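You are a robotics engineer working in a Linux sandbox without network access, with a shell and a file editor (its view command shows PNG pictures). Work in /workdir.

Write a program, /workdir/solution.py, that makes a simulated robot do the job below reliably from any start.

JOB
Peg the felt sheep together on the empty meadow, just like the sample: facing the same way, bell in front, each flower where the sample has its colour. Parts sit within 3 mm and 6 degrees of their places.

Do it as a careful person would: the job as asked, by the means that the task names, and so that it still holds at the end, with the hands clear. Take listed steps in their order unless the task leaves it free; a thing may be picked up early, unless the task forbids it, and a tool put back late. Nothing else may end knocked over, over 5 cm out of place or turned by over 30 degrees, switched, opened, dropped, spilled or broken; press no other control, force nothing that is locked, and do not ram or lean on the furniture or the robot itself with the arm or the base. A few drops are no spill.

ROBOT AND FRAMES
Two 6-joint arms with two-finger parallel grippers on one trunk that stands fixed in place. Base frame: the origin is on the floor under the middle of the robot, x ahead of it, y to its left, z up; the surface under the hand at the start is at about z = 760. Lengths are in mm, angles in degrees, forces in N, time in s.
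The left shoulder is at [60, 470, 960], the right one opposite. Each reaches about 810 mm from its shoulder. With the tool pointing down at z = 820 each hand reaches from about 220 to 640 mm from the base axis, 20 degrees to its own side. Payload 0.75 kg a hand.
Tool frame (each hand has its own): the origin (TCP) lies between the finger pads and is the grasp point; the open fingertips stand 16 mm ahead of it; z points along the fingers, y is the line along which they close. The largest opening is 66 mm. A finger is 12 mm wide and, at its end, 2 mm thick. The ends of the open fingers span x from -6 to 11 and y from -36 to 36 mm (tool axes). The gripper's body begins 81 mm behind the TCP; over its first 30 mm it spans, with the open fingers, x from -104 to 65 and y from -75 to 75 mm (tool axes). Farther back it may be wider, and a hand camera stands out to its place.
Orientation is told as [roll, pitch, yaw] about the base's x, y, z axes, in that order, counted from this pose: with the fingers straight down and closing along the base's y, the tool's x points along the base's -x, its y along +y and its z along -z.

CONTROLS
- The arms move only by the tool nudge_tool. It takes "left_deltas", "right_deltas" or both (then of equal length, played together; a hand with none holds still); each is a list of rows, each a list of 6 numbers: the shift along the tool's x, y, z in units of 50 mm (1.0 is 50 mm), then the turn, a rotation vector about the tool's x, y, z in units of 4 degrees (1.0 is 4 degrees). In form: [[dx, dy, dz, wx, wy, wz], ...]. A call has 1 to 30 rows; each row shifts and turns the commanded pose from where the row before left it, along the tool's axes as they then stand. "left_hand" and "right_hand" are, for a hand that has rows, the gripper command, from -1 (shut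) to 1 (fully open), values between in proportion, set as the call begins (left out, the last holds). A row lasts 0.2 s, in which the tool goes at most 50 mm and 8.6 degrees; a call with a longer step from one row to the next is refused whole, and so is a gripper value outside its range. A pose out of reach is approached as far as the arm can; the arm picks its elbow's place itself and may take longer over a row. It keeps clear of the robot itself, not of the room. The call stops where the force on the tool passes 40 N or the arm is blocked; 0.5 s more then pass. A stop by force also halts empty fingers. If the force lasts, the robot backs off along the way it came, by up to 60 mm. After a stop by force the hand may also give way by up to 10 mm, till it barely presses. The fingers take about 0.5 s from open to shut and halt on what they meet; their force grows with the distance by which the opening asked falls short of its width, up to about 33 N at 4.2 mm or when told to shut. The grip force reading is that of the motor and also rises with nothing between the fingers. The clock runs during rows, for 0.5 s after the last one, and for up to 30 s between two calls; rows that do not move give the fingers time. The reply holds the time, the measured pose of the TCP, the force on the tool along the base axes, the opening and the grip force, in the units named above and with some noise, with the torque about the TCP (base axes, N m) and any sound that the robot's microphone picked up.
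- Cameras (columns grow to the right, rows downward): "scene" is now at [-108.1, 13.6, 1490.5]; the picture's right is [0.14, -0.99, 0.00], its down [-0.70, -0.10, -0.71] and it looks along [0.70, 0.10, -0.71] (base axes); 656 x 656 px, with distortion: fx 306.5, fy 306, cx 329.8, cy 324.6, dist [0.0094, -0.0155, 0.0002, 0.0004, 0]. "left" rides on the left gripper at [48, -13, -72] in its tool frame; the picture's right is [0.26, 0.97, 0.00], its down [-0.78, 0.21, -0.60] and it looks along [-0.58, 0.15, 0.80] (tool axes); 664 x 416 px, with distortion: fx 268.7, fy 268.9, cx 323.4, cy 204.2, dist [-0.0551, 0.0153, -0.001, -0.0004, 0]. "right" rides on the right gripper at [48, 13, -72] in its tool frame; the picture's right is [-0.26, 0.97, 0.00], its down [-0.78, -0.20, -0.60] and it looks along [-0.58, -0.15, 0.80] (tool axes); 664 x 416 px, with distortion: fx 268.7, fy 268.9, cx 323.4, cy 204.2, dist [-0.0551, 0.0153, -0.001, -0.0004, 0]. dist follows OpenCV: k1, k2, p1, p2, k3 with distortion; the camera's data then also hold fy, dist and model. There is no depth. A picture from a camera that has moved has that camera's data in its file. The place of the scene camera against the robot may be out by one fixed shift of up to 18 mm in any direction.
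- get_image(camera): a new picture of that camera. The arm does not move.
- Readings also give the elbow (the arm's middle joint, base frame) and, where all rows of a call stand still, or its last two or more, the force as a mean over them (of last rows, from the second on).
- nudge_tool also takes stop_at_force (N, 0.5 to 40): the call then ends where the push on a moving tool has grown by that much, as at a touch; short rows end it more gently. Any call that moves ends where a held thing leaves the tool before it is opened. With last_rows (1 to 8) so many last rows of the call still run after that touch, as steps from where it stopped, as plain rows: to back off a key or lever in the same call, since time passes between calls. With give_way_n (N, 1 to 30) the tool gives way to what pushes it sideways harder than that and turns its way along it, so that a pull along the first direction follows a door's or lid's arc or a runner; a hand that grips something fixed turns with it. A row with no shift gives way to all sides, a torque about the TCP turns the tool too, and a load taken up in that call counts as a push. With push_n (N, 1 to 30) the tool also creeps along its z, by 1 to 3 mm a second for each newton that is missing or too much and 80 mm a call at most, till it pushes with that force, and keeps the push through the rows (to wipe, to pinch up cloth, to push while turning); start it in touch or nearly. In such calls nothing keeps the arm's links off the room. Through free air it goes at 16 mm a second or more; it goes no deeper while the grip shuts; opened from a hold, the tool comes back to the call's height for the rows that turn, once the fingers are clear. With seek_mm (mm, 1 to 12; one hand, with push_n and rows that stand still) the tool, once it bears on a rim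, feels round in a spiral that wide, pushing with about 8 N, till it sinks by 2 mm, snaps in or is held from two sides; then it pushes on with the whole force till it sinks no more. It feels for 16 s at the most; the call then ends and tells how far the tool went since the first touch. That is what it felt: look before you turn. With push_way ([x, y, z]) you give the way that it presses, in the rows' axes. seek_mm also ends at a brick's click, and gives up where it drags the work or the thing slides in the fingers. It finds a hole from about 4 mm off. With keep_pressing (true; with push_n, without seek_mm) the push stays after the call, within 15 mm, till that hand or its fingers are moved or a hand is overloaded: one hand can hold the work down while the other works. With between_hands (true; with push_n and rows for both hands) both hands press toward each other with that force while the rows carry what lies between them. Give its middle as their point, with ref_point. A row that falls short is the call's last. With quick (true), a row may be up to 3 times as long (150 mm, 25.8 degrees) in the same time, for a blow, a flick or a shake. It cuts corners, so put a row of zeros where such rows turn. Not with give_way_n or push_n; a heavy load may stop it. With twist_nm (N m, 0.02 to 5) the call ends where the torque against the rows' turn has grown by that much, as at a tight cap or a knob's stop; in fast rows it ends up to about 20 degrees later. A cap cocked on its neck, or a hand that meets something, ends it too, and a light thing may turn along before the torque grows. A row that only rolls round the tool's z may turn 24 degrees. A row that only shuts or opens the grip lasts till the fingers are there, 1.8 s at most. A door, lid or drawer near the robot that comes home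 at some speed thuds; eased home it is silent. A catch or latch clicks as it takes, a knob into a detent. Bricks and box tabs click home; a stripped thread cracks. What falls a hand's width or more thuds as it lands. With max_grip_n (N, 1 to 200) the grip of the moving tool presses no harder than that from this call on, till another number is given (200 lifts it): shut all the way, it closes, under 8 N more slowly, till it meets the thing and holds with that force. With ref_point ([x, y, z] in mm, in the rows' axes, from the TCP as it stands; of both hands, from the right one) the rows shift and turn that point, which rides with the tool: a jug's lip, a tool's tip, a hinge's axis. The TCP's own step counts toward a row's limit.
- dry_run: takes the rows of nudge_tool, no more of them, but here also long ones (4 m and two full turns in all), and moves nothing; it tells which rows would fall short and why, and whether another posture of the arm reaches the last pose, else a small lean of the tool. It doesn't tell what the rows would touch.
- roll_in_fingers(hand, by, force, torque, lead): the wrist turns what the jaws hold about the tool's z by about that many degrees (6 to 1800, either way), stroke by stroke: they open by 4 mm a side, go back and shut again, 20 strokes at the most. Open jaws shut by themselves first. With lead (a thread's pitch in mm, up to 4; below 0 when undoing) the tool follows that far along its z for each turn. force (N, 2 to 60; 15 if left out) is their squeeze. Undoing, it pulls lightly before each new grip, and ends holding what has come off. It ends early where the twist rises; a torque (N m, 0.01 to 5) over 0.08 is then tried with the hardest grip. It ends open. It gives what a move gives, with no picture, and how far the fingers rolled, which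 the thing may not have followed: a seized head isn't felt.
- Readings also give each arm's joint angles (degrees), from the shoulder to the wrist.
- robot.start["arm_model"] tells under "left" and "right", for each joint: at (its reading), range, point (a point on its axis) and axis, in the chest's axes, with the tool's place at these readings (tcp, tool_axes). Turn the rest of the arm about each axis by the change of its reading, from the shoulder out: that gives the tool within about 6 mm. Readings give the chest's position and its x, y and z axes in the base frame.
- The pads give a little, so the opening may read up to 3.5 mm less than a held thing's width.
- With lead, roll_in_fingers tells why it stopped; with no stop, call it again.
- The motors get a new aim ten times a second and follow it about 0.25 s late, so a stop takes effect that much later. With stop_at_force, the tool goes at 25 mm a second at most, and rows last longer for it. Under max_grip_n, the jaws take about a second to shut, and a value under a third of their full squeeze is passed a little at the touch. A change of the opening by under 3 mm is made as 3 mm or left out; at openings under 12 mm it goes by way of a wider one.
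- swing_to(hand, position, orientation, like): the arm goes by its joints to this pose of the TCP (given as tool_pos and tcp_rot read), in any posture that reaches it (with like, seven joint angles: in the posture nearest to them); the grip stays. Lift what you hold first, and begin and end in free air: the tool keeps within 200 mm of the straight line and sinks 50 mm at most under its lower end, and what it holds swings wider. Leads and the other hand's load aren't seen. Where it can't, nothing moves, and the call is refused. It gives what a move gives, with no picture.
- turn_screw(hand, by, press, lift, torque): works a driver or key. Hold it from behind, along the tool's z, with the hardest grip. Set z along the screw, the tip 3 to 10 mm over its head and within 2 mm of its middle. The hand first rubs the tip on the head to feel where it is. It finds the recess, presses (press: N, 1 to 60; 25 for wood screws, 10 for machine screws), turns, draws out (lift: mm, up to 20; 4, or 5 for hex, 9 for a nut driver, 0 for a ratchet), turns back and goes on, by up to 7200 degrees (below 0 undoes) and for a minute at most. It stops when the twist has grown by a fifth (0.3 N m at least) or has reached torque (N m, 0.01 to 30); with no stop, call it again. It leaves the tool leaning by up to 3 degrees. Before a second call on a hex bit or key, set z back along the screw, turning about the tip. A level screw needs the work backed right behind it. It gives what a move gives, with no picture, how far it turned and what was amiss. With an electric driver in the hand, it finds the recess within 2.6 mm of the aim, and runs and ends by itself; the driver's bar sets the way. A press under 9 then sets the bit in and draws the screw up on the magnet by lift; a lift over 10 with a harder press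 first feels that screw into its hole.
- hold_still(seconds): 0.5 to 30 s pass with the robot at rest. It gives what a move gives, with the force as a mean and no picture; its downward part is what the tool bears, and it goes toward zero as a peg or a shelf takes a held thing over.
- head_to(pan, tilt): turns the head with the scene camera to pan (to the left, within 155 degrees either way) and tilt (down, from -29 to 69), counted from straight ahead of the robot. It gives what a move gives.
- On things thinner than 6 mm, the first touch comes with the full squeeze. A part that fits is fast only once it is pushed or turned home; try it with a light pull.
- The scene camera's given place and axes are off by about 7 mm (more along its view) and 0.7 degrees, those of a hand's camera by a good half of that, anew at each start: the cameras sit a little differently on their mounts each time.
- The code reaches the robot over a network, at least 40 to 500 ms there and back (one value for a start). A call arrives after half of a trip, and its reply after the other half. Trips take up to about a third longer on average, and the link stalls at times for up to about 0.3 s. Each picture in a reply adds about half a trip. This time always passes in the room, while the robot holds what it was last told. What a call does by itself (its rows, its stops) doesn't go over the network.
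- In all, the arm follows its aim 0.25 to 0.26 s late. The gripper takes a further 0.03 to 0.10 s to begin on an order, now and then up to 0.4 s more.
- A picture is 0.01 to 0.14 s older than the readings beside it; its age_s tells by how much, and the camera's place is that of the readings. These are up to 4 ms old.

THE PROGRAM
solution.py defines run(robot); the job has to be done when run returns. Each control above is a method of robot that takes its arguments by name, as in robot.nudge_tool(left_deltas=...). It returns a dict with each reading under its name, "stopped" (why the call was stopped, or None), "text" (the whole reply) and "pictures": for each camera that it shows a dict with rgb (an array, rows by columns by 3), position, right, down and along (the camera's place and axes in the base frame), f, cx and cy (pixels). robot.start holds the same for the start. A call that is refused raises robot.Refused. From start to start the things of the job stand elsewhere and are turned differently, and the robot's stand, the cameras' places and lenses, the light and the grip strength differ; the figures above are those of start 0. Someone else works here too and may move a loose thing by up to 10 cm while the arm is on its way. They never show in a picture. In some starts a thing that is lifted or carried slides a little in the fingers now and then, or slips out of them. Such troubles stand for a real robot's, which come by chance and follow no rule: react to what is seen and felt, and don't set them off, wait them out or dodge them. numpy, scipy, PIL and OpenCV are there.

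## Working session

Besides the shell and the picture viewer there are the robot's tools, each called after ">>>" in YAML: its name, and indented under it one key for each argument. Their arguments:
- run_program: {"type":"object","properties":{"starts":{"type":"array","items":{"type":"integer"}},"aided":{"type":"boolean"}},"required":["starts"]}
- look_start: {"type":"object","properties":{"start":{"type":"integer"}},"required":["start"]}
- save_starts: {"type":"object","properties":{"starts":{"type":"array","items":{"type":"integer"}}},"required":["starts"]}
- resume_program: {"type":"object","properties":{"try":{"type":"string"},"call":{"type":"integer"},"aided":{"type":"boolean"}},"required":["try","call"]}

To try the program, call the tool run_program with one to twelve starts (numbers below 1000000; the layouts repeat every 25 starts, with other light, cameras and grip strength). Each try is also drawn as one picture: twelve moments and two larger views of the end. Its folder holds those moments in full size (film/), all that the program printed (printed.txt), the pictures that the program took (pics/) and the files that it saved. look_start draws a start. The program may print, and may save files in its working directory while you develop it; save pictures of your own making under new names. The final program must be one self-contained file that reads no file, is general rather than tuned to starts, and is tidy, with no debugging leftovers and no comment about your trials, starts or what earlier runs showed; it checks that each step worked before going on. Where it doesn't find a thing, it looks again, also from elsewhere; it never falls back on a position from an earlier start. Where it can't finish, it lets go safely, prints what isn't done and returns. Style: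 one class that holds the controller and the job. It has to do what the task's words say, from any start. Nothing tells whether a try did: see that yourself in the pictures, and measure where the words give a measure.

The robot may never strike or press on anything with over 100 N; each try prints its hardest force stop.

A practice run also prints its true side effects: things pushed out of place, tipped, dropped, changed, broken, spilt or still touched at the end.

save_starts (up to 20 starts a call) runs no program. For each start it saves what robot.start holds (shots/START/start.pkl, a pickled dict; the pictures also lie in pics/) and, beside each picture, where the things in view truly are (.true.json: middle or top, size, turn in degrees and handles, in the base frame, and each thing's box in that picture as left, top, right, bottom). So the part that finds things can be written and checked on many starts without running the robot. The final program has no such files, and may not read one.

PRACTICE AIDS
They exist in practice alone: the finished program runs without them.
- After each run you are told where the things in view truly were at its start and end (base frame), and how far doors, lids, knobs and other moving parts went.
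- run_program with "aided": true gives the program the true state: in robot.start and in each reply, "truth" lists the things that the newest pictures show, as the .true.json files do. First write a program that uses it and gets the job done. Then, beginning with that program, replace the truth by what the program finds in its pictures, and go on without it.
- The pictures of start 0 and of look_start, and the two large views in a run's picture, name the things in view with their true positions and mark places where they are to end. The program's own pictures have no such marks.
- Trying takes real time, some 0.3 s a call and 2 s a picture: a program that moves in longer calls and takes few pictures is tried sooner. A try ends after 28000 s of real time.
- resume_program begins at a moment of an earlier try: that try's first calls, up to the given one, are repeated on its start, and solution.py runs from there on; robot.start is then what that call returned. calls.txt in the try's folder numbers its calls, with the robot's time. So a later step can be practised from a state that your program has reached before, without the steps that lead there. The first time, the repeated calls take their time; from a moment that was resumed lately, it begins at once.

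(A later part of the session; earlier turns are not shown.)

```bash
cd /workdir && cat src/c_vision.py
```

```text
# ---------------------------------------------------------------- pictures

def given_camera(picture):
    pose = shift(*picture["position"])
    pose[:3, :3] = Rotation.from_matrix(np.c_[picture["right"], picture["down"], picture["along"]]).as_matrix()
    return pose


def make_view(picture, pose):
    """A picture with its camera's pose, colour-balanced on the table's wood."""
    rgb = cv2.GaussianBlur(picture["rgb"].astype(np.float32), (0, 0), 0.6)
    sample = rgb[::4, ::4].reshape(-1, 3)
    red, green, blue = sample.T + 1
    wood = (red > 70) & (red > 1.05 * green) & (red < 1.45 * green) & (green > 1.05 * blue) & (green < 1.5 * blue)
    if wood.sum() > 200:
        bright = sample[wood][green[wood] >= np.percentile(green[wood], 40)]
        rgb *= WOOD_COLOUR / np.median(bright, 0)
    lens = np.array([[picture["f"], 0, picture["cx"]], [0, picture.get("fy", picture["f"]), picture["cy"]], [0, 0, 1]])
    return Record(rgb=rgb, pose=pose, lens=lens, dist=np.array(picture.get("dist", np.zeros(5)), float),
                  size=np.array(rgb.shape[1::-1]), maps={}, fingers=[])


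def to_pixels(view, local):
    """Pixels of points given in the camera's axes; far outside for what the lens cannot see."""
    x, y = np.moveaxis(local[..., :2] / np.maximum(local[..., 2:], 1.0), -1, 0)
    k1, k2, p1, p2, k3 = view.dist
    r2 = np.minimum(x * x + y * y, 2.5)
    gain = 1 + r2 * (k1 + r2 * (k2 + r2 * k3))
    bent = np.stack([x * gain + 2 * p1 * x * y + p2 * (r2 + 2 * x * x),
                     y * gain + 2 * p2 * x * y + p1 * (r2 + 2 * y * y)], -1)
    return bent * view.lens[[0, 1], [0, 1]] + view.lens[:2, 2]


def project(view, points):
    return to_pixels(view, carry(inv(view.pose), points))


def rays(view, pixels):
    flat = cv2.undistortPointsIter(np.asarray(pixels, float).reshape(-1, 1, 2), view.lens, view.dist,
                                   None, None, (3, 20, 1e-6)).reshape(-1, 2)
    ways = np.c_[flat, np.ones(len(flat))] @ view.pose[:3, :3].T
    return ways / norm(ways)[:, None]


def on_level(view, pixels, height):
    """Where the rays through these pixels meet a level plane."""
    ways, eye = rays(view, pixels), view.pose[:3, 3]
    return eye + ways * ((height - eye[2]) / np.minimum(ways[:, 2], -1e-3))[:, None]


def in_picture(view, pixels, margin=0.0):
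    return np.all((pixels >= margin) & (pixels <= view.size - 1 - margin), -1)


def sample(image, pixels):
    pixels = pixels.astype(np.float32)
    return cv2.remap(image, pixels[..., 0], pixels[..., 1], cv2.INTER_LINEAR, borderMode=cv2.BORDER_REPLICATE)


def ramp(value, zero, one):
    return np.clip((value - zero) / (one - zero), 0, 1)


def stuff_map(view, stuff):
    """How much each pixel looks like this stuff, from 0 to 255."""
    if stuff not in view.maps:
        red, green, blue = cv2.split(view.rgb)
        total = red + green + blue + 20
        colours = Record(light=(total - 20) / 3, warm=(red - blue) / total, rosy=(red - green) / total,
                         lime=(green - blue) / total)
        view.maps[stuff] = np.round(255 * LOOKS[stuff](colours)).astype(np.uint8)
    return view.maps[stuff]


def likeness(view, stuff, pixels):
    """How much these pixels look like this stuff, from 0 to 1."""
    return sample(stuff_map(view, stuff), pixels) / np.float32(255)


def dark(light, zero, one):
    return ramp(np.log(light + 5), np.log(zero + 5), np.log(one + 5))


def darker_than_around(light, size):
    around = cv2.morphologyEx(light, cv2.MORPH_CLOSE, np.ones((size, size), np.uint8))
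    return (light + 4) / (around + 4)


WOOD_COLOUR = np.array([200.0, 160.0, 130.0], np.float32)
LOOKS = {
    "finger": lambda c: dark(c.light, 150, 45),
    "black": lambda c: dark(c.light, 170, 35) * ramp(np.hypot(c.rosy - 0.04, c.lime - 0.03), 0.16, 0.05),
    "wool": lambda c: ramp(c.light, 50, 130) * ramp(np.abs(c.warm - 0.02), 0.15, 0.04) * ramp(np.abs(c.rosy - 0.02), 0.11, 0.05),
    "white": lambda c: dark(c.light, 50, 150) * ramp(np.hypot(c.rosy - 0.03, c.lime - 0.03), 0.13, 0.04),
    "grass": lambda c: ramp(c.rosy, 0.0, -0.1) * ramp(c.lime, 0.05, 0.12) * ramp(c.light, 30, 60),
    "not grass": lambda c: 1 - LOOKS["grass"](c),
    "red": lambda c: ramp(c.rosy, 0.16, 0.3) * ramp(np.abs(c.lime), 0.13, 0.08),
    "gold": lambda c: ramp(c.lime, 0.1, 0.19) * ramp(c.rosy, -0.02, 0.03),
    "peg": lambda c: ramp(c.lime, 0.05, 0.105) * ramp(c.rosy, 0.02, 0.06) * ramp(c.light, 20, 40),
    "skin": lambda c: ramp(c.rosy - 1.5 * c.lime, 0.02, 0.09) * ramp(c.light, 60, 110) * ramp(c.rosy, 0.26, 0.2) * ramp(c.warm, 0.0, 0.04),
    "pit": lambda c: ramp(darker_than_around(c.light, 25), 0.85, 0.35),
    "stem": lambda c: dark(c.light, 130, 35) * ramp(c.rosy, 0.03, -0.04) * ramp(c.lime, 0.0, 0.06),
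    "yellow": lambda c: ramp(c.lime, 0.14, 0.26) * ramp(c.rosy, 0.19, 0.13) * ramp(c.rosy, -0.06, -0.02),
    "orange": lambda c: ramp(c.lime, 0.09, 0.14) * ramp(c.rosy, 0.16, 0.23),
    "pink": lambda c: ramp(c.lime, 0.01, -0.05) * ramp(c.rosy, 0.1, 0.17),
    "blue": lambda c: ramp(c.warm, -0.04, -0.17) * ramp(c.light, 30, 55),
}


# ---------------------------------------------------------------- fitting shapes to pictures

LEVEL_DOUBT, USUAL_DOUBT, FALLEN_DOUBT = (5, 5, 0.01, 0.01, 0.01, 8), (5, 5, 1.5, 2, 2, 12), (5, 5, 4, 12, 12, 12)


def hit_depths(eye, ways, pose, piece):
    """How far each ray goes before it enters a convex piece; infinite where it misses."""
    eye, ways = carry(inv(pose), eye), ways @ pose[:3, :3]
    depths = np.full(len(ways), np.inf)
    ahead = ways @ (piece.centre - eye)
    near = np.flatnonzero(np.sum((piece.centre - eye) ** 2) - ahead ** 2 < piece.radius ** 2)
    if len(near):
        slope = ways[near] @ piece.planes[:, :3].T
        cross = -(piece.planes[:, :3] @ eye + piece.planes[:, 3]) / np.where(np.abs(slope) < 1e-9, 1e-9, slope)
        enter = np.where(slope < 0, cross, 0.0).max(1)
        leave = np.where(slope >= 0, cross, np.inf).min(1)
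        depths[near] = np.where(enter < leave, enter, np.inf)
    return depths


def hidden(eye, points, scene):
    """Which of these points something in the scene hides from the eye."""
    depth = norm(points - eye)
    ways = (points - eye) / depth[:, None]
    result = np.zeros(len(points), bool)
    for thing in scene:
        for piece in thing.shape:
            if piece.solid:
                result |= hit_depths(eye, ways, thing.pose, piece) < depth - 1.5
    return result


def outline(view, thing, scene, spacing=2.5):
    """Points on the outlines of a thing's pieces which nothing in the scene hides."""
    eye = view.pose[:3, 3]
    found = []
    for index, piece in enumerate(thing.shape):
        points = carry(thing.pose, piece.points)
        local = carry(inv(view.pose), points)
        if piece.stuff is None or local[:, 2].min() < 15:
            continue
        if piece.facing is not None and angle_between(thing.pose[:3, :3] @ piece.facing, eye - points[0]) > 76:
            continue
        pixels = to_pixels(view, local)
        ring = cv2.convexHull(pixels.astype(np.float32), returnPoints=False)[:, 0]
        side = np.roll(pixels[ring], -1, 0) - pixels[ring]
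        ends = np.cumsum(norm(side))
        count = int(np.clip(ends[-1] / spacing, 10, 120))
        at = (np.arange(count) + 0.5) * ends[-1] / count
        k = np.searchsorted(ends, at)
        share = ((ends[k] - at) / norm(side)[k])[:, None]
        normals = side[k, ::-1] * [1, -1] / norm(side)[k, None]
        width = np.ptp(pixels[ring] @ normals.T, axis=0)
        found.append(np.c_[points[ring[k]] * share + points[np.roll(ring, -1)[k]] * (1 - share),
                           normals, width, np.full(count, index)])
    found = np.concatenate(found + [np.zeros((0, 7))])
    pixels = project(view, found[:, :3])
    keep = in_picture(view, pixels, 4) & (found[:, 2] > thing.floor)
    found, pixels = found[keep], pixels[keep]
    points, normals, owner = found[:, :3], found[:, 3:5], found[:, 6].astype(int)
    stuff = np.array([piece.stuff or "" for piece in thing.shape])[owner]
    keep = np.ones(len(points), bool)
    if len(points):
        ways = rays(view, np.r_[pixels - normals, pixels + 2 * normals])
        depth = np.tile(norm(points - eye), 2)
        behind, beyond = np.full(len(points), np.inf), np.full(len(points), "", object)
        for other in scene:
            for index, piece in enumerate(other.shape):
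                if piece.solid:
                    hits = hit_depths(eye, ways, other.pose, piece)
                    if other is thing:
                        hits[np.tile(owner == index, 2)] = np.inf
                        hits[np.tile([p.facing is not None and p.on == index for p in thing.shape], 1)[
                            np.tile(owner, 2)]] = np.inf
                    keep &= ~np.any((hits < depth - 1.5).reshape(2, -1), 0)
                    closer = hits[len(points):] < behind
                    behind[closer], beyond[closer] = hits[len(points):][closer], piece.like
        keep &= beyond != stuff
    return Record(points=points[keep], pixels=pixels[keep], normals=normals[keep], width=found[keep, 5],
                  owner=owner[keep], stuff=stuff[keep])


def find_edges(view, line, search):
    """For each outline point: how far out the picture's edge lies, and how clear it is.

    Wool takes on the colour of what is round it, so any change of colour may be its edge."""
    steps = np.arange(-search - 4, search + 4.01, 0.5)
    spots = line.pixels[:, None] + steps[None, :, None] * line.normals[:, None]
    alike = np.zeros(spots.shape[:2])
    for stuff in set(line.stuff):
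        alike[line.stuff == stuff] = likeness(view, stuff, spots[line.stuff == stuff])
    colours, at = sample(view.rgb, spots), np.arange(8, len(steps) - 8)
    clear, contrast = (sum(values[:, at - k] - values[:, at + k] for k in range(1, 6)) / 5 for values in (alike, colours))
    woolly = line.stuff == "wool"
    clear[woolly] = np.maximum(clear[woolly], 0.3 * ramp(norm(contrast[woolly]), 15, 80))
    best = np.argmax(clear * (1 - 0.4 * (steps[at] / search) ** 2), 1)
    rows = np.arange(len(best))
    colours = colours[rows[:, None], at[best, None] + np.arange(-5, 6)]
    inner, outer = colours[:, :2].mean(1), colours[:, -2:].mean(1)
    inside = np.einsum("nkc,nc->nk", colours - outer[:, None], inner - outer) / (
        np.sum((inner - outer) ** 2, 1)[:, None] + 1)
    offset = steps[at[best]] + 0.5 * np.clip(inside, -0.1, 1.1).sum(1) - 2.75
    return offset, ramp(clear[rows, best], 0.08, 0.3) * ramp(norm(inner - outer), 8, 25)


def motion_rows(view, line, frame):
    """How far the outline points move outward in the picture per mm and degree of this frame."""
    local = carry(inv(view.pose), line.points)
    pull = np.c_[line.normals, -np.sum(line.normals * local[:, :2], 1) / local[:, 2]]
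    pull = pull * (view.lens[0, 0] / local[:, 2:]) @ view.pose[:3, :3].T @ frame[:3, :3]
    return np.c_[pull, np.radians(np.cross(carry(inv(frame), line.points), pull))]


def fit(views, things, others=(), searches=(8, 4, 2.5, 2), rig=None):
    """Move the things, each within its doubt, till their outlines lie on the pictures' edges.

    A rig moves the views too: it has a doubt for each of its numbers, and gives the views' poses from them.
    Each thing is left with its count of outline points and its match: the share of them that was found."""
    doubts = np.concatenate([thing.doubt for thing in things] + ([rig.doubt] if rig else []))
    begin = [thing.pose for thing in things]
    pivots = [thing.pose @ thing.pivot for thing in things]
    state, own = np.zeros(len(doubts)), 6 * len(things)
    if rig:
        nudged = [rig.poses(0.01 * step) for step in np.eye(len(rig.doubt))]
        levers = [np.array([untwist(inv(pose) @ moved[v]) for moved in nudged]).T / 0.01
                  for v, pose in enumerate(rig.poses(state[own:]))]
    for search in searches:
        rows, notes = [np.zeros((0, len(state)))], [np.zeros((0, 4))]
        for v, view in enumerate(views):
            scene = list(things) + list(others) + list(view.fingers)
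            for t, thing in enumerate(things):
                line = outline(view, thing, scene)
                if len(line.points):
                    block = np.zeros((len(line.points), len(state)))
                    block[:, 6 * t:6 * t + 6] = motion_rows(view, line, pivots[t] @ twist(state[6 * t:6 * t + 6]))
                    if rig:
                        block[:, own:] = -motion_rows(view, line, view.pose) @ levers[v]
                    nearness = ramp(norm(line.points - view.pose[:3, 3]), 160, 70)
                    trust = np.array([piece.trust for piece in thing.shape])[line.owner] ** (1 + nearness)
                    rows.append(block)
                    notes.append(np.stack([*find_edges(view, line, search), trust, np.full(len(block), t)], 1))
        rows = np.concatenate(rows)
        offsets, clear, trust, owners = np.concatenate(notes).T
        step = np.zeros(len(state))
        for slack in np.geomspace(search, max(search / 4, 0.7), 5):
            weight = clear * trust / (1 + ((offsets - rows @ step) / slack) ** 2 * np.minimum(trust, 1)) ** 2
            normal = rows.T @ (rows * weight[:, None]) + np.diag(doubts ** -2.0)
            step = np.linalg.solve(normal, rows.T @ (weight * offsets) - state / doubts ** 2)
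        state += step
        for t, thing in enumerate(things):
            thing.pose = pivots[t] @ twist(state[6 * t:6 * t + 6]) @ inv(pivots[t]) @ begin[t]
        if rig:
            rig.state = state[own:]
            for view, pose in zip(views, rig.poses(rig.state)):
                view.pose = pose
    found = np.minimum(2 * clear, 1) * (np.abs(offsets - rows @ step) * np.sqrt(np.minimum(trust, 1)) < 1.3)
    for t, thing in enumerate(things):
        thing.count = int(np.sum(owners == t))
        thing.match = float(found[owners == t].sum() / max(thing.count, 1))


def loose_rig(views, centre, doubt):
    """A rig in which each view but the first may shift, and turn about a centre."""
    begin = [view.pose for view in views]
    return Record(doubt=np.tile(doubt, len(views) - 1), poses=lambda state: begin[:1] + [
        shift(*centre) @ twist(six) @ shift(*-centre) @ pose for six, pose in zip(state.reshape(-1, 6), begin[1:])])


def slide(view, thing, scene, reach):
    """The shift in the picture, up to reach pixels, that best puts a thing's outline on its edges, and its score."""
    line = outline(view, thing, scene)
    if len(line.points) < 8:
        return np.zeros(2), 0.0
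    steps = np.arange(-reach, reach + 0.1, 1.0 if reach < 12 else 1.5)
    shifts = np.stack(np.meshgrid(steps, steps), -1).reshape(-1, 2)
    weight = np.sqrt([thing.shape[index].trust for index in line.owner])
    across = line.normals * np.clip(line.width / 3, 0.8, 1.8)[:, None]
    score = np.zeros(len(shifts))
    for stuff in set(line.stuff):
        mine = line.stuff == stuff
        inner, outer = (likeness(view, stuff, (line.pixels + way * across)[mine] + shifts[:, None]) for way in (-1, 1))
        score += (inner - outer) @ weight[mine] / (weight.sum() + 10)
    best = np.argmax(score * (1 - 0.25 * (norm(shifts) / reach) ** 2))
    return shifts[best], score[best]


def search(view, thing, poses, reach, scene=()):
    """Try a thing at these poses, each slid level by up to reach mm; the slid poses with their scores."""
    tried = []
    for pose in poses:
        trial = place(thing.shape, pose, floor=thing.floor)
        middle = (pose @ thing.pivot)[:3, 3]
        pixels = reach * view.lens[0, 0] / norm(middle - view.pose[:3, 3])
        step, score = slide(view, trial, [trial, *scene, *view.fingers], np.clip(pixels, 2, 40))
        moved = on_level(view, project(view, [middle]) + step, middle[2])[0] - middle
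        tried.append(Record(pose=shift(*moved) @ pose, score=score))
    return tried


def green_patches(view):
    """Rough poses of the green patches that may be a meadow, the most like an empty one first."""
    mask = cv2.morphologyEx((stuff_map(view, "grass") > 100).astype(np.uint8), cv2.MORPH_CLOSE, np.ones((3, 3)))
    count, labels = cv2.connectedComponents(mask)
    patches = []
    for label in range(1, count):
        pixels = np.argwhere(labels == label)[:, ::-1]
        if len(pixels) > 40:
            spots = on_level(view, pixels, TABLE + MEADOW_TOP)[:, :2]
            squares, axes = np.linalg.eigh(np.cov(spots.T))
            fill = min(len(pixels) / (cv2.contourArea(cv2.convexHull(pixels)) + 1), 1)
            middle = spots.mean(0)
            if 120 < middle[0] < 900 and abs(middle[1]) < 600:
                patches.append(Record(pose=shift(*middle, TABLE) @ turn("z", heading(axes[:, 1])),
                                      misfit=norm(2 * np.sqrt(np.abs(squares)) - [52, 70]) + 60 * (1 - fill)))
    return sorted(patches, key=lambda patch: patch.misfit)


def unblocked(view):
    """A map of the pixels that the robot does not cover."""
    if "unblocked" not in view.maps:
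        grid = np.stack(np.meshgrid(np.arange(4, view.size[0], 8), np.arange(4, view.size[1], 8)), -1)
        ways, eye = rays(view, grid), view.pose[:3, 3]
        free = ~hidden(eye, eye + 900 * ways, view.fingers).reshape(grid.shape[:2])
        view.maps["unblocked"] = cv2.resize(cv2.erode(free.astype(np.uint8), np.ones((3, 3))), tuple(view.size))
    return view.maps["unblocked"]


def sight(view, points):
    """How well a view shows these points: the more, the nearer they are; zero where it does not."""
    pixels = project(view, points)
    free = sample(unblocked(view), pixels.reshape(-1, pixels.shape[-2], 2)).reshape(pixels.shape[:-1])
    return free * in_picture(view, pixels, 3) * np.minimum(300 / norm(points - view.pose[:3, 3]), 2) ** 2


def vote(views, stuff, points):
    """How well the views agree that this stuff is at each of these points."""
    votes, weights = 0.0, 0.15
    for view in views:
        weight = sight(view, points)
        votes = votes + weight * np.sqrt(likeness(view, stuff, project(view, points)))
        weights = weights + weight
    return (votes / weights) ** 2


def spots_of(views, stuff, height, radius, step=2.5):
    """Places on a level where the views agree on a blob of this stuff, the clearest first."""
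    grid = np.stack(np.broadcast_arrays(np.arange(140, 880, step)[:, None], np.arange(-450, 450, step), height), -1)
    votes = vote(views, stuff, grid)
    blobs = ndimage.gaussian_filter(votes, 0.65 * radius / step) - ndimage.gaussian_filter(votes, 1.8 * radius / step)
    peaks = (blobs == ndimage.maximum_filter(blobs, int(2 * radius / step) | 1)) & (blobs > 0.03)
    return grid[peaks][np.argsort(-blobs[peaks])]


def best_views(views, point, scene, count=5):
    """The views that show the place round a point best."""
    points = point + np.r_[np.zeros((1, 3)), ring(18, count=4)]
    worth = [np.mean(sight(view, points) * (1 - 0.9 * hidden(view.pose[:3, 3], points, scene))) for view in views]
    return [views[k] for k in np.argsort(worth)[::-1][:count] if worth[k] > 0.12]


def rate(views, thing, scene):
    """How well a fitted thing explains the pictures, from 0 to 1."""
    contrast = [slide(view, thing, [thing, *scene, *view.fingers], 1)[1] for view in views]
    return float(np.sqrt(thing.match * max(np.mean(contrast), 0)))


def recognise(views, shape, poses, scene, floor=-np.inf, doubt=USUAL_DOUBT, reach=8):
    """The shape fitted from the likeliest of these poses, with its rating."""
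    tries = []
    if views:
        tried = [search(view, place(shape, None, floor=floor), poses, reach, scene) for view in views[:3]]
        for trials in sorted(zip(*tried), key=lambda trials: -sum(trial.score for trial in trials))[:3]:
            thing = place(shape, max(trials, key=lambda trial: trial.score).pose, doubt, floor)
            fit(views, [thing], scene, (7, 4, 2.5, 2))
            thing.rating = rate(views, thing, scene)
            tries.append(thing)
    return max(tries, key=lambda thing: thing.rating, default=Record(rating=0.0))
```

```bash
cd /workdir && cat src/e_motion.py src/f_survey.py
```

```text
# ---------------------------------------------------------------- the robot and its job

GRIP_FRAME = shift(3.1, 0.0, -0.7)
CAMERA_MOUNT = {"left": twist([45.4, -13, -71.5, -31.15, -23.97, 72.42]),
                "right": twist([45.4, 13, -71.5, -25.68, -33.37, 100.78])}
JOINT_SAG = np.array([0.0, -0.8, -0.45, 0.0, 0.0, 0.0])
JOINT_FRICTION = np.array([0.27, 0.8, 0.4, 0.12, 0.12, 0.15])
OFFSET_DOUBT = np.array([2.0, 0.7, 0.7, 2.5, 2.5, 2.5])
SURVEY_HEIGHT = 940.0
STANCES = [(0, 5, 0, 330, 140), (0, 35, 0, 260, 0), (40, 22, 30, 280, 0), (-40, 22, -30, 280, 0),
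           (0, 15, 70, 310, 60), (0, 15, -70, 310, 60)]
CERTAIN, SURE, LIKELY, FAINT = 0.52, 0.43, 0.31, 0.2
CLEAR_MATCH = 0.68
RESTS_ON = {"body": ("leg",), "collar": ("body",), "head": ("collar", "body"), "ear": ("head",)}
MOST_LEAN, HOVER = 66.0, 35.0
OPEN_PLAY, RELEASE_PLAY, REST_SPARE = 11.0, 6.0, 3.0
PECKS = [(1.0, 5.0), (2.2, 5.0), (2.2, 7.0), (1.0, 6.0), (3.0, 6.0), (1.5, 8.0), (2.2, 6.0), (3.0, 8.0)]
SUNK = 2.2
MOST_TRIES = 10
FINE_JOINTS = [1, 3, 4]
TRAVEL_HEIGHTS = (860.0, 900.0, 945.0, 990.0, 1040.0)
DODGES = np.array([[0, 0, 0, 0, 0, 0], [-8, -1, 0, 0, 0, 0], [0, -9, 16, 0, -7, 0], [-16, -7, 10, 0, -3, 0]], float)
CAMERA_TURNS = np.array([pointing(azimuth, lean, spin) for azimuth in range(0, 360, 15)
                         for lean in (2, 15, 28, 40, 52) for spin in (-80, -40, 0, 40, 80, 180)])


class Trouble(Exception):
    """A step did not work."""


class SheepBuilder:
    """The controller of the two arms and the job that they do."""

    def __init__(self, robot):
        self.robot = robot
        self.arms = {hand: arm_geometry(robot.start, hand) for hand in HANDS}
        self.ground, self.rack = Thing(part=None), Thing(part=None)
        self.stages, self.seats, self.loose, self.fixtures, self.table, self.failures = [], [], [], [], [], []
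        self.last_spot = np.array([450.0, 0.0, TABLE])
        self.note(robot.start)
        for hand, arm in self.arms.items():
            arm.offsets, arm.mount, arm.holds = np.zeros(6), CAMERA_MOUNT[hand], None
            arm.sag = JOINT_SAG.copy()
            arm.aim = shift(*forward(arm, arm.joints + arm.sag)[2][:3, 3]) @ pointing(0, 0)

    # ------------------------------------------------------------ the arms

    def note(self, reply):
        for hand, arm in self.arms.items():
            arm.joints = read_joints(arm, reply, hand)
            arm.opening = reply[hand + "_gripper_width"]
            if getattr(arm, "holds", None):
                arm.holds.pose = self.tool_at(hand) @ arm.holds.in_hand

    def tool_at(self, hand, joints=None):
        """Where the point between the fingers truly is at these readings."""
        arm = self.arms[hand]
        return forward(arm, (arm.joints if joints is None else joints) + arm.offsets)[2] @ GRIP_FRAME

    def joints_for(self, hand, poses):
        arm = self.arms[hand]
        return inverse(arm, poses @ inv(GRIP_FRAME)) - arm.offsets

    def strain(self, hand, poses, slack=0.0):
        """Grows as the arm nears a limit, a singular posture or the robot's base; infinite where it cannot go."""
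        joints = self.joints_for(hand, poses)
        low, high = self.arms[hand].range.T
        room = np.minimum(joints - np.maximum(low + 6, [-99, -99, 24, -125, 10, -999]),
                          np.minimum(high - [6, 1.5, 6, 6, 6, 6], [99, 99, 150, 125, 999, 999]) - joints)
        room = np.concatenate([room, base_gap(poses)[..., None]], -1)
        with np.errstate(invalid="ignore"):
            return np.where(np.all(room > -slack * np.array([1, 0.2, 3, 1, 1, 1, 1]), -1),
                            np.sum(ramp(room, np.array([20, 6, 20, 20, 20, 20, 15]), 0) ** 2, -1), np.inf)

    def limbs(self, hand, joints=None):
        """The gripper and the forearm as things."""
        arm = self.arms[hand]
        joints = arm.joints if joints is None else joints
        return [place(gripper(round(arm.opening * 2) / 2), self.tool_at(hand, joints)),
                place(FOREARM, forward(arm, joints + arm.offsets)[1])]

    def obstacles(self):
        """Points on everything that stands on the table."""
        return np.concatenate([np.zeros((0, 3))] + [cloud(thing) for thing in self.things])

    def other_arm(self, hand):
        held = self.arms[OTHER[hand]].holds
        return np.concatenate([cloud(limb) for limb in self.limbs(OTHER[hand]) + [held] * bool(held)])

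    def room(self, hand, joints, points, enough=40.0):
        """How far the arm and what it holds stay from these points, the table and the robot's base."""
        limbs, held = self.limbs(hand, joints), self.arms[hand].holds
        if held:
            limbs.append(place(held.shape, limbs[0].pose @ held.in_hand))
        return min(base_gap(limbs[0].pose) + 20, *(
            min(clearance(limb.shape, limb.pose, points, enough), lowest(limb.shape, limb.pose) - TABLE) for limb in limbs))

    # ------------------------------------------------------------ moving

    def drive(self, hand, aims, pace=30.0):
        """Aim the joints at one set of angles after another."""
        if not np.isfinite(aims).all():
            raise Trouble(f"the {hand} arm cannot reach")
        arm = self.arms[hand]
        poses = [arm.aim]
        for goal in forward(arm, aims)[2]:
            step = difference(goal, poses[-1])
            count = int(max(norm(step[:3]) / pace, norm(step[3:]) / 7.5)) + 1
            poses += [blend(poses[-1], goal, (k + 1) / count) for k in range(count)]
        for first in range(0, len(poses) - 1, 30):
            stretch = poses[first:first + 31]
            rows = [(untwist(inv(a) @ b) / [50, 50, 50, 4, 4, 4]).tolist() for a, b in zip(stretch, stretch[1:])]
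            reply = self.robot.nudge_tool(**{hand + "_deltas": rows})
            self.note(reply)
            arm.aim, stop = stretch[-1], reply["stopped"] or "out of reach" * ("out of reach" in reply["text"])
            if stop:
                arm.sag = JOINT_SAG.copy()
                arm.aim = forward(arm, arm.joints + arm.sag)[2]
            if arm.holds and ("left the tool" in stop or arm.opening < 0.15 * arm.holds.width):
                self.last_spot, part, arm.holds = np.r_[arm.holds.pose[:2, 3], TABLE], arm.holds, None
                raise Trouble(f"the {part.kind} part slipped out of the fingers")
            if stop:
                raise Trouble(f"the {hand} arm was stopped: {stop}")

    def follow(self, hand, path, pace=30.0, free=True):
        """Lead the joints along a path.

        Each joint is aimed beyond its goal by what its sag and friction hold back, and is then left in the middle
        of its friction. In free air, what a joint falls short by corrects its sag."""
        arm = self.arms[hand]
        path = np.vstack([arm.joints, path])
        aims = list(path[1:] + arm.sag + senses(path) * JOINT_FRICTION)
        self.drive(hand, aims + aims[-1:] * 3 + [path[-1] + arm.sag], pace)
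        if free:
            gain = 0.6 if np.ptp(path, axis=0).max() > 3 else np.array([0.5, 0.5, 0.6, 0.3, 0.3, 0.3])
            arm.sag = np.clip(arm.sag + gain * np.clip(path[-1] - arm.joints, -0.8, 0.8), JOINT_SAG - 2, JOINT_SAG + 2)

    def straight(self, hand, goal, pace=6.0, free=True, within=np.inf):
        """Move the tool along a straight line at so many mm a row, again if it does not end within so many mm."""
        if not np.isfinite(self.strain(hand, goal, 4)):
            raise Trouble(f"the {hand} arm cannot reach")
        for _ in range(3):
            start = self.tool_at(hand)
            step = difference(goal, start)
            count = int(max(norm(step[:3]), 3 * norm(step[3:])) / pace) + 1
            poses = np.array([blend(start, goal, (k + 1) / count) for k in range(count)])
            self.follow(hand, self.joints_for(hand, poses), free=free)
            if norm((self.tool_at(hand) - goal)[:3, 3]) < within:
                break

    def lift(self, hand, goal, pace=6.0, free=True):
        """Go up to a pose or, where the arm cannot reach it, as high by the shoulder alone."""
        if np.isfinite(self.strain(hand, goal, 2)):
            return self.straight(hand, goal, pace, free)
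        arm, here = self.arms[hand], self.tool_at(hand)[:3, 3]
        angle = np.degrees((goal[2, 3] - here[2]) / norm((here - arm.shoulder)[:2]))
        self.follow(hand, np.linspace(arm.joints, arm.joints - [0, angle, 0, 0, 0, 0], 7)[1:], free=free)

    def fine_path(self, hand, point, targets):
        """Lead a point of the tool through nearby targets by the shoulder and the wrist alone.

        The other joints stay stuck in their friction, so they add no error."""
        path, joints, steps = [], self.arms[hand].joints, np.eye(6)[FINE_JOINTS]
        for target in targets:
            for _ in range(2):
                here, *moved = carry(self.tool_at(hand, joints + np.r_[np.zeros((1, 6)), 0.01 * steps]), [point])[:, 0]
                joints = joints + np.linalg.solve((moved - here).T / 0.01, target - here) @ steps
            path.append(joints)
        if np.abs(path - self.arms[hand].joints).max() > 12:
            raise Trouble(f"the {hand} arm cannot make a fine move here")

    def edge(self, hand, point, targets, free=True):
        self.follow(hand, self.fine_path(hand, point, targets), free=free)

    def routes(self, hand, goal):
        """Joint paths to a goal: straight if it is near, else over the work, ever higher and wider."""
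        arm = self.arms[hand]

        def chain(*stops):
            return np.vstack([np.linspace(a, b, int(np.max(np.abs(b - a) / [2.2, 2, 3, 5, 5, 7])) + 2)[1:]
                              for a, b in zip(stops, stops[1:]) if np.any(a != b)] or [stops[0]])

        if norm((self.tool_at(hand, goal) - self.tool_at(hand))[:3, 3]) < 90:
            yield chain(arm.joints, goal)
        for dodge, height in itertools.product(DODGES, TRAVEL_HEIGHTS):
            level = np.vstack([arm.joints + dodge, chain(arm.joints + dodge, goal + dodge)])
            reach = self.tool_at(hand, level)[:, :3, 3] - arm.shoulder
            rise = np.arcsin((height - arm.shoulder[2]) / norm(reach)) - np.arcsin(reach[:, 2] / norm(reach))
            high = level - np.outer(np.degrees(np.maximum(rise, 0)), [0, 1, 0, 0, 0, 0])
            yield np.vstack([chain(arm.joints, level[0], high[0])[:-1], high, chain(high[-1], level[-1], goal)])

    def free_route(self, hand, goal, points, give=0.0, margin=22.0):
        """The first route that keeps the margin, or less near its ends where those have less.

        If none does, the one that falls least short of it, by no more than the give."""
        ends, best = [self.arms[hand].joints, goal], None
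        rooms = [self.room(hand, end, points, margin) - 3 for end in ends]
        for path in self.routes(hand, goal):
            spots, short = self.tool_at(hand, path)[:, :3, 3], 0.0
            needed = np.min([room + 0.1 * norm(spots - self.tool_at(hand, end)[:3, 3])
                             for room, end in zip(rooms, ends)] + [np.full(len(path), margin)], 0)
            for joints, need in zip(path, needed):
                short = max(short, need - self.room(hand, joints, points, margin))
                if short > give:
                    break
            else:
                best, give = path, short
                if not short:
                    break
        return best

    def travel(self, hand, pose):
        """Go to a pose through free air; the other arm makes way if it must and its hand is empty."""
        if not np.isfinite(self.strain(hand, pose, 4)):
            raise Trouble(f"the {hand} arm cannot reach")
        goal, other, path = self.joints_for(hand, pose), self.other_arm(hand), None
        if self.room(hand, goal, other) > 20:
            path = self.free_route(hand, goal, np.r_[self.obstacles(), other], 2.0)
        if path is None and not self.arms[OTHER[hand]].holds:
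            self.park(OTHER[hand])
            path = self.free_route(hand, goal, self.obstacles(), 10.0)
        if path is None:
            raise Trouble(f"the {hand} arm has no free way")
        self.follow(hand, path, 45.0)

    def park(self, hand):
        side = 1 if hand == "left" else -1
        goal = self.joints_for(hand, shift(330, 350 * side, 1030) @ pointing(-25 * side, 10))
        if np.abs(goal - self.arms[hand].joints).max() > 4:
            self.follow(hand, self.free_route(hand, goal, np.r_[self.obstacles(), self.other_arm(hand)], np.inf), 45.0)

    def grip(self, hand, opening, **options):
        """Open or shut the fingers with the arm at rest."""
        options[hand + "_hand"] = float(np.clip(2 * opening / FULL_OPEN - 1, -1, 1))
        self.note(self.robot.nudge_tool(**{hand + "_deltas": [[0.0] * 6] * 3}, **options))

    # ------------------------------------------------------------ looking

    def look(self, hand):
        view = make_view(self.robot.get_image(camera=hand)["pictures"][hand], np.eye(4))
        view.hand, view.joints, view.others = hand, self.arms[hand].joints, self.limbs(OTHER[hand])
        view.own = self.limbs(hand)[0].shape[:4]
        return self.aimed(view)

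    def aimed(self, view):
        """Give a view its camera's pose and the fingers that block it, as the arm is now known."""
        tool = self.tool_at(view.hand, view.joints)
        view.pose, view.fingers = tool @ self.arms[view.hand].mount, [place(view.own, tool)] + view.others
        return view

    def viewpoint(self, hand, sights, distance, penalty, seen=()):
        """A pose from which the hand's camera has a clear view of these points, if there is one.

        The penalty rates the direction from the points to the camera; the seen things do not count as in the way."""
        arm, target = self.arms[hand], np.mean(sights, 0)
        poses, costs = [], []
        for angle, farther in itertools.product((14, 32, 48), (1.0, 1.25, 1.55)):
            back = CAMERA_TURNS[:, :3, :3] @ turn("y", -angle)[:3, 2] * -1
            pose = CAMERA_TURNS.copy()
            pose[:, :3, 3] = target + back * distance * farther - pose[:, :3, :3] @ arm.mount[:3, 3]
            effort = np.abs(np.nan_to_num(self.joints_for(hand, pose)) - arm.joints)[:, 3:].sum(1) / 500
            poses.append(pose)
            costs.append(self.strain(hand, pose) + penalty(back) + 1.5 * (farther - 1) + effort)
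        poses, costs = np.concatenate(poses), np.concatenate(costs)
        costs[lowest(gripper(FULL_OPEN), poses) < TABLE + 40] = np.inf
        points, other = self.obstacles(), self.other_arm(hand)
        screens = [thing for thing in self.things if thing not in seen] + self.limbs(OTHER[hand])
        best = (None, np.inf)
        for k in np.argsort(costs)[:400]:
            if costs[k] >= best[1]:
                break
            joints, eye = self.joints_for(hand, poses[k]), carry(poses[k], arm.mount[:3, 3])
            if self.room(hand, joints, other, 30) >= 30 and self.room(hand, joints, points, 20) >= 20:
< truncated lines 276-299 >
...               self.travel(hand, self.stance(hand, target, *stance))
                    views.append(self.look(hand))
        return views

    def rough_meadows(self):
        """Rough poses of what may be the empty meadow, as the head sees it from one way after another."""
        for pan, tilt in ((0, 45), (25, 50), (-25, 50), (0, 30)):
            for hand in HANDS:
                self.park(hand)
            self.robot.head_to(pan=pan, tilt=tilt)
            picture = self.robot.get_image(camera="scene")["pictures"]["scene"]
            for patch in green_patches(make_view(picture, given_camera(picture)))[:1]:
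                yield patch.pose

    def find_mount(self, hand, views):
        """Where the hand's camera sits, from the fingers in its pictures."""
        rig = Record(doubt=np.array([6, 6, 6, 0.4, 0.4, 0.4]), poses=lambda state: len(views) * [
            shift(*state[:3]) @ CAMERA_MOUNT[hand] @ twist(np.r_[0, 0, 0, state[3:]])])
        for view in views:
            view.pose, view.fingers = CAMERA_MOUNT[hand], []
        fit(views, [place(views[0].own, np.eye(4), [1e-3] * 6)], searches=(40, 25, 12, 6, 3, 2), rig=rig)
        self.arms[hand].mount = views[0].pose

    def calibrate(self, views, things, searches, others=()):
        """Fit these things together with the errors of the joint readings."""
        begin = np.concatenate([self.arms[hand].offsets for hand in HANDS])

        def poses(state):
            for hand, offsets in zip(HANDS, (begin + state).reshape(2, 6)):
                self.arms[hand].offsets = offsets
            return [self.aimed(view).pose for view in views]

        fit(views, things, others, searches, Record(doubt=np.tile(OFFSET_DOUBT, 2), poses=poses))

    def calibrate_on_meadow(self, views, rough):
        """Calibrate cameras and arms; the meadow's rim is fitted first, then its holes either way round."""
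        for hand, arm in self.arms.items():
            arm.offsets = np.zeros(6)
            self.find_mount(hand, [view for view in views if view.hand == hand])
        rim = place(MEADOW[:2], rough, (30, 30, 0.01, 0.01, 0.01, 15))
        self.calibrate(views, [rim], (45, 30, 18, 10, 5))
        tries = [place(MEADOW, rim.pose @ turn("z", angle), LEVEL_DOUBT) for angle in (0, 180)]
        for meadow in tries:
            fit(views, [meadow], searches=(5, 3))
        self.ground.part = max(tries, key=lambda thing: thing.match)
        self.calibrate(views, [self.ground.part], (4, 2.5))
        return self.ground.part.match > 0.7

    def read_sample(self, views):
        """Learn from the sample which colour goes where and which way the sheep faces."""
        spots = [spots_of(views, colour, TABLE + 43, 10)[:3] for colour in COLOURS]
        fits = [(*align(FLOWER_HOLES, [seen[k] for k in order]), [COLOURS[k] for k in order])
                for seen in itertools.product(*spots) for order in itertools.permutations(range(4))]
        pose, errors, colours = min(fits, key=lambda found: found[1].max(), default=(None, np.array([np.inf]), None))
        if errors.max() > 4:
            return False
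        ground = Thing(part=place(MEADOW, pose))
        ways = [sum(sheep_seats(ground, colours, facing), []) for facing in (0, 180)]
        heads = np.array([[carry(seat_pose(seat), KINDS["head"].middle) for seat in seats if seat.kind == "head"]
                          for seats in ways])
        facing = int(np.argmax(vote(views, "black", heads)))
        things = [ground.part] + [stand_in(seat) for seat in ways[facing]]
        points = carry(inv(pose), np.concatenate([cloud(thing)[::5] for thing in things]))
        self.fixtures = [place([piece(points[ConvexHull(points).vertices], None, like="sample")], pose)]
        self.stages = sheep_seats(self.ground, colours, 180 * facing)
        self.seats = sum(self.stages, [])
        return True

    def begin(self):
        """Find the meadow, calibrate the arms on it and read the sample."""
        for rough in self.rough_meadows():
            views = self.overview(carry(rough, [0, 0, MEADOW_TOP]), STANCES)
            if self.calibrate_on_meadow(views, rough):
                break
        else:
            raise Trouble("the empty meadow is not in sight")
        for offset in ((130, -130, 0), (130, 130, 0), None):
            if self.read_sample(views):
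                return views
            if offset:
                views += self.overview(self.ground.part.pose[:3, 3] + offset, STANCES[1:4])
        raise Trouble("the sample is not in sight")

    @property
    def built(self):
        return [seat.part for seat in [self.ground] + self.seats if seat.part]

    @property
    def things(self):
        return self.built + self.loose + self.fixtures + [self.rack.part] * bool(self.rack.part)

    def without(self, part):
        return [thing for thing in self.things if thing is not part]

    def scene_round(self, point, *but, reach=190):
        return [thing for thing in self.things if thing not in but and norm(thing.pose[:2, 3] - point[:2]) < reach
                + 100 * (thing is self.rack.part)]

    def level_at(self, spot):
        """The height of the table, the rack or the meadow at a spot."""
        for support, top in ((self.rack.part, RACK_TOP), (self.ground.part, MEADOW_TOP)):
            if support and clearance(support.shape, support.pose, [[spot[0], spot[1], TABLE + 7]]) < 0:
                return TABLE + top
        return TABLE

    def refind_meadow(self, views):
        old = self.ground.part.pose
        shape = merged(self.built, old)
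        found = recognise(best_views(views, carry(old, [0, 0, 20]), []), shape, [old], [], doubt=LEVEL_DOUBT, reach=15)
        if found.rating < SURE:
            for spot in [spot for spot in spots_of(views, "grass", TABLE + MEADOW_TOP, 55)[:3]
                         if norm(spot - self.fixtures[0].pose[:3, 3]) > 90]:
                poses = [shift(*spot[:2], TABLE) @ turn("z", yaw) for yaw in range(0, 360, 15)]
                found = max(found, recognise(best_views(views, spot, []), shape, poses, [], doubt=LEVEL_DOUBT, reach=35),
                            key=lambda thing: thing.rating)
        if found.rating > LIKELY:
            move_with(self.built, found.pose)

    def check_seats(self, views):
        """See which of the seats that were worked on hold their part; one that sits badly counts as loose.

        A part that was once seen to sit well keeps its seat unless it is clearly seen to have left it.
        Gives the seats whose part cannot be made out."""
        unseen = []
        for seat in sorted(self.seats, key=lambda seat: bool(seat.part)):
            covered = any(other.part and seat.kind in RESTS_ON.get(other.kind, ()) for other in self.seats)
            if seat.tries and seat.base.part and not covered:
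                old, seat.part = seat.part, None
                poses = [old.pose] if old else list(seat_pose(seat) @ symmetries(seat.kind)[:4])
                poses += [shift(z=z) @ pose for z in (5, 10) for pose in poses]
                part = self.recognise_part(views, seat.kind, poses, seat_floor(seat), (3, 3, 3, 4, 4, 4), 4)
                if part.rating < (SURE if old else LIKELY):
                    seat.part = old
                    unseen += [seat] * (bool(old) and part.rating < LIKELY)
                elif sits_well(seat, part.pose, 1.6 if old or seat.tries > 3 else 1.2):
                    seat.part = old or part
                else:
                    self.loose.append(part)
        return unseen

    def recognise_part(self, views, kind, poses, floor=-np.inf, doubt=USUAL_DOUBT, reach=8):
        """A part fitted from the likeliest of these poses; if it seems to rest on a level, it is laid exactly on it."""
        middle = carry(poses[0], KINDS[kind].middle)
        scene = self.scene_round(middle)
        part = recognise(best_views(views, middle, scene), SHAPES[kind], poses, scene, floor, doubt, reach)
        if part.rating:
            middle = carry(part.pose, KINDS[kind].middle)
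            gap = lowest(part.shape, part.pose) - self.level_at(middle)
            if abs(gap) < 5 and not np.isfinite(floor):
                part.pose = shift(z=-gap) @ part.pose
            part.kind, part.upset = kind, bool(part.pose[2, 2] < 0.7)
            part.rating *= self.unclaimed(middle)
        return part

    def find_again(self, view, part):
        """See anew how a loose part lies, for it may lie in another way than was thought; forget it if it is not there."""
        info = KINDS[part.kind]
        middle = carry(part.pose, info.middle)
        self.loose.remove(part)
        best = self.recognise_part([view], part.kind, [part.pose], reach=14)
        if best.rating < CERTAIN or best.match < CLEAR_MATCH:
            tries = [self.recognise_part([view], part.kind, resting(part.kind, [tilt], middle, self.level_at(middle)),
                                         doubt=FALLEN_DOUBT, reach=14) for tilt in info.usual + info.fallen]
            other = max(tries, key=lambda found: found.rating)
            best = other if other.rating > 1.1 * best.rating else best
        if best.rating < LIKELY:
            raise Trouble(f"the {part.kind} part is not where it should be")
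        part.pose, part.upset, part.rating = best.pose, best.upset, best.rating
        self.loose.append(part)

    def inspect(self, part):
        """Look at a loose part from near by."""
        middle = carry(part.pose, KINDS[part.kind].middle)
        for hand in sorted(HANDS, key=lambda hand: norm(self.arms[hand].shoulder - middle)):
            self.park(OTHER[hand])
            pose = self.viewpoint(hand, middle + ring(14, z=3, count=6), 140, lambda back: 4 * np.abs(back[:, 2] - 0.8), [part])
            if pose is not None:
                self.travel(hand, pose)
                return self.find_again(self.look(hand), part)

    def unclaimed(self, point):
        return all(clearance(thing.shape, thing.pose, [point]) > 2 for thing in self.things)

    def wanted(self, kind):
        return (sum(seat.kind == kind and not seat.part for seat in self.seats)
                - sum(part.kind == kind for part in self.loose))

    def find_loose(self, views, kind, fallen, count, enough):
        """Add up to so many parts of a kind that rest in the usual way, or in any way and on anything."""
        info, found, full = KINDS[kind], [], len(self.loose) + count
        racked = kind in RACKED and not fallen
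        tilts, doubt = (info.usual + info.fallen, FALLEN_DOUBT) if fallen else (info.usual, USUAL_DOUBT)
        heights = np.unique([round(carry(resting(kind, [tilt], np.zeros(2), 0, 360)[0], info.middle)[2] / 8) * 8
                             for tilt in tilts])
        for level, height in itertools.product((TABLE, TABLE + RACK_TOP, TABLE + MEADOW_TOP) if fallen else
                                               (TABLE + RACK_FLOOR * racked,), heights):
            spots = [spot for spot in spots_of(views, info.stuff, level + height, info.radius)
                     if self.unclaimed(spot) and (not fallen or self.level_at(spot) == level)]
            for spot in spots[:count + 3]:
                if len(self.loose) < full:
                    poses = [pose for pose in resting(kind, tilts, spot, level)
                             if abs(carry(pose, info.middle)[2] - spot[2]) < 6]
                    part = self.recognise_part(views, kind, poses, TABLE + RACK_TOP + 2 if racked else -np.inf,
                                               doubt, info.radius)
                    (self.loose if part.rating > (CERTAIN if fallen else SURE) else found).append(part)
        for part in sorted(found, key=lambda part: -part.rating):
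            if len(self.loose) < full and part.rating > enough and self.unclaimed(carry(part.pose, info.middle)):
                self.loose.append(part)
        return len(self.loose) == full

    def find_rack(self):
        """The rack, from the legs and flowers that stand in it."""
        racked = [part for part in self.loose if part.kind in RACKED and np.isfinite(part.floor)]
        holes = [np.array(RACK_WIDE_HOLES if part.kind == "leg" else RACK_FLOWER_HOLES) for part in racked]
        spots = np.array([part.pose[:3, 3] for part in racked])
        best = []
        for i, j in itertools.combinations(range(len(racked)), 2):
            for pair in itertools.product(holes[i], holes[j]):
                local = carry(inv(align(pair, spots[[i, j]])[0]), spots)[:, :2]
                matches = [(hole, spot) for mine, at, spot in zip(holes, local, spots) for hole in mine if norm(hole - at) < 3]
                best = max(best, matches, key=len)
        if len(best) > 4 or (len(best) > 2 and not self.rack.part):
            self.rack.part = place(RACK, align(*zip(*best))[0])

    def find_sign(self, views):
        for spot in [spot for spot in spots_of(views, "wool", TABLE + 14, 22) if self.unclaimed(spot)][:3]:
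            poses = [shift(*spot[:2], TABLE) @ turn("z", yaw) for yaw in range(0, 180, 15)]
            sign = recognise(best_views(views, spot, self.things), SIGN, poses, self.things, reach=30)
            if sign.rating > LIKELY:
                self.fixtures[1:] = [sign]
                return

    def take_stock(self, views):
        """Find where everything is now, looking again from elsewhere while a part is missing."""
        middle = self.ground.part.pose[:3, 3]
        targets = [self.last_spot, middle + [-170, 0, 0], middle + [0, 200, 0], middle + [0, -200, 0]]
        known, self.loose = self.loose, []
        self.refind_meadow(views)
        unseen = self.check_seats(views)
        for old in known:
            part = self.recognise_part(views, old.kind, [old.pose], old.floor, reach=5)
            if part.rating > SURE and self.wanted(old.kind) > 0:
                self.loose.append(part)
        while True:
            for fallen, kind in itertools.product((False, True), KINDS):
                if self.wanted(kind) > 0:
                    lenient = len(targets) < 4 if fallen else kind in RACKED
                    self.find_loose(views, kind, fallen, self.wanted(kind), LIKELY if lenient else SURE)
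                if kind == "leg":
                    self.find_rack()
            if not targets or not any(self.wanted(kind) > 0 for kind in KINDS):
                break
            views = views + self.overview(targets.pop(0), STANCES[1:4])
        for seat in unseen:
            if self.find_loose(views, seat.kind, True, 1, CERTAIN):
                seat.part = None
        if len(self.fixtures) < 2:
            self.find_sign(views)
        for part in list(self.loose):
            if not np.isfinite(part.floor) and (part.upset or part.rating < (SURE if part.kind in PEGGED else CERTAIN)):
                with contextlib.suppress(Trouble):
                    self.inspect(part)
        self.table += [thing.pose[:2, 3] for thing in self.things]
```

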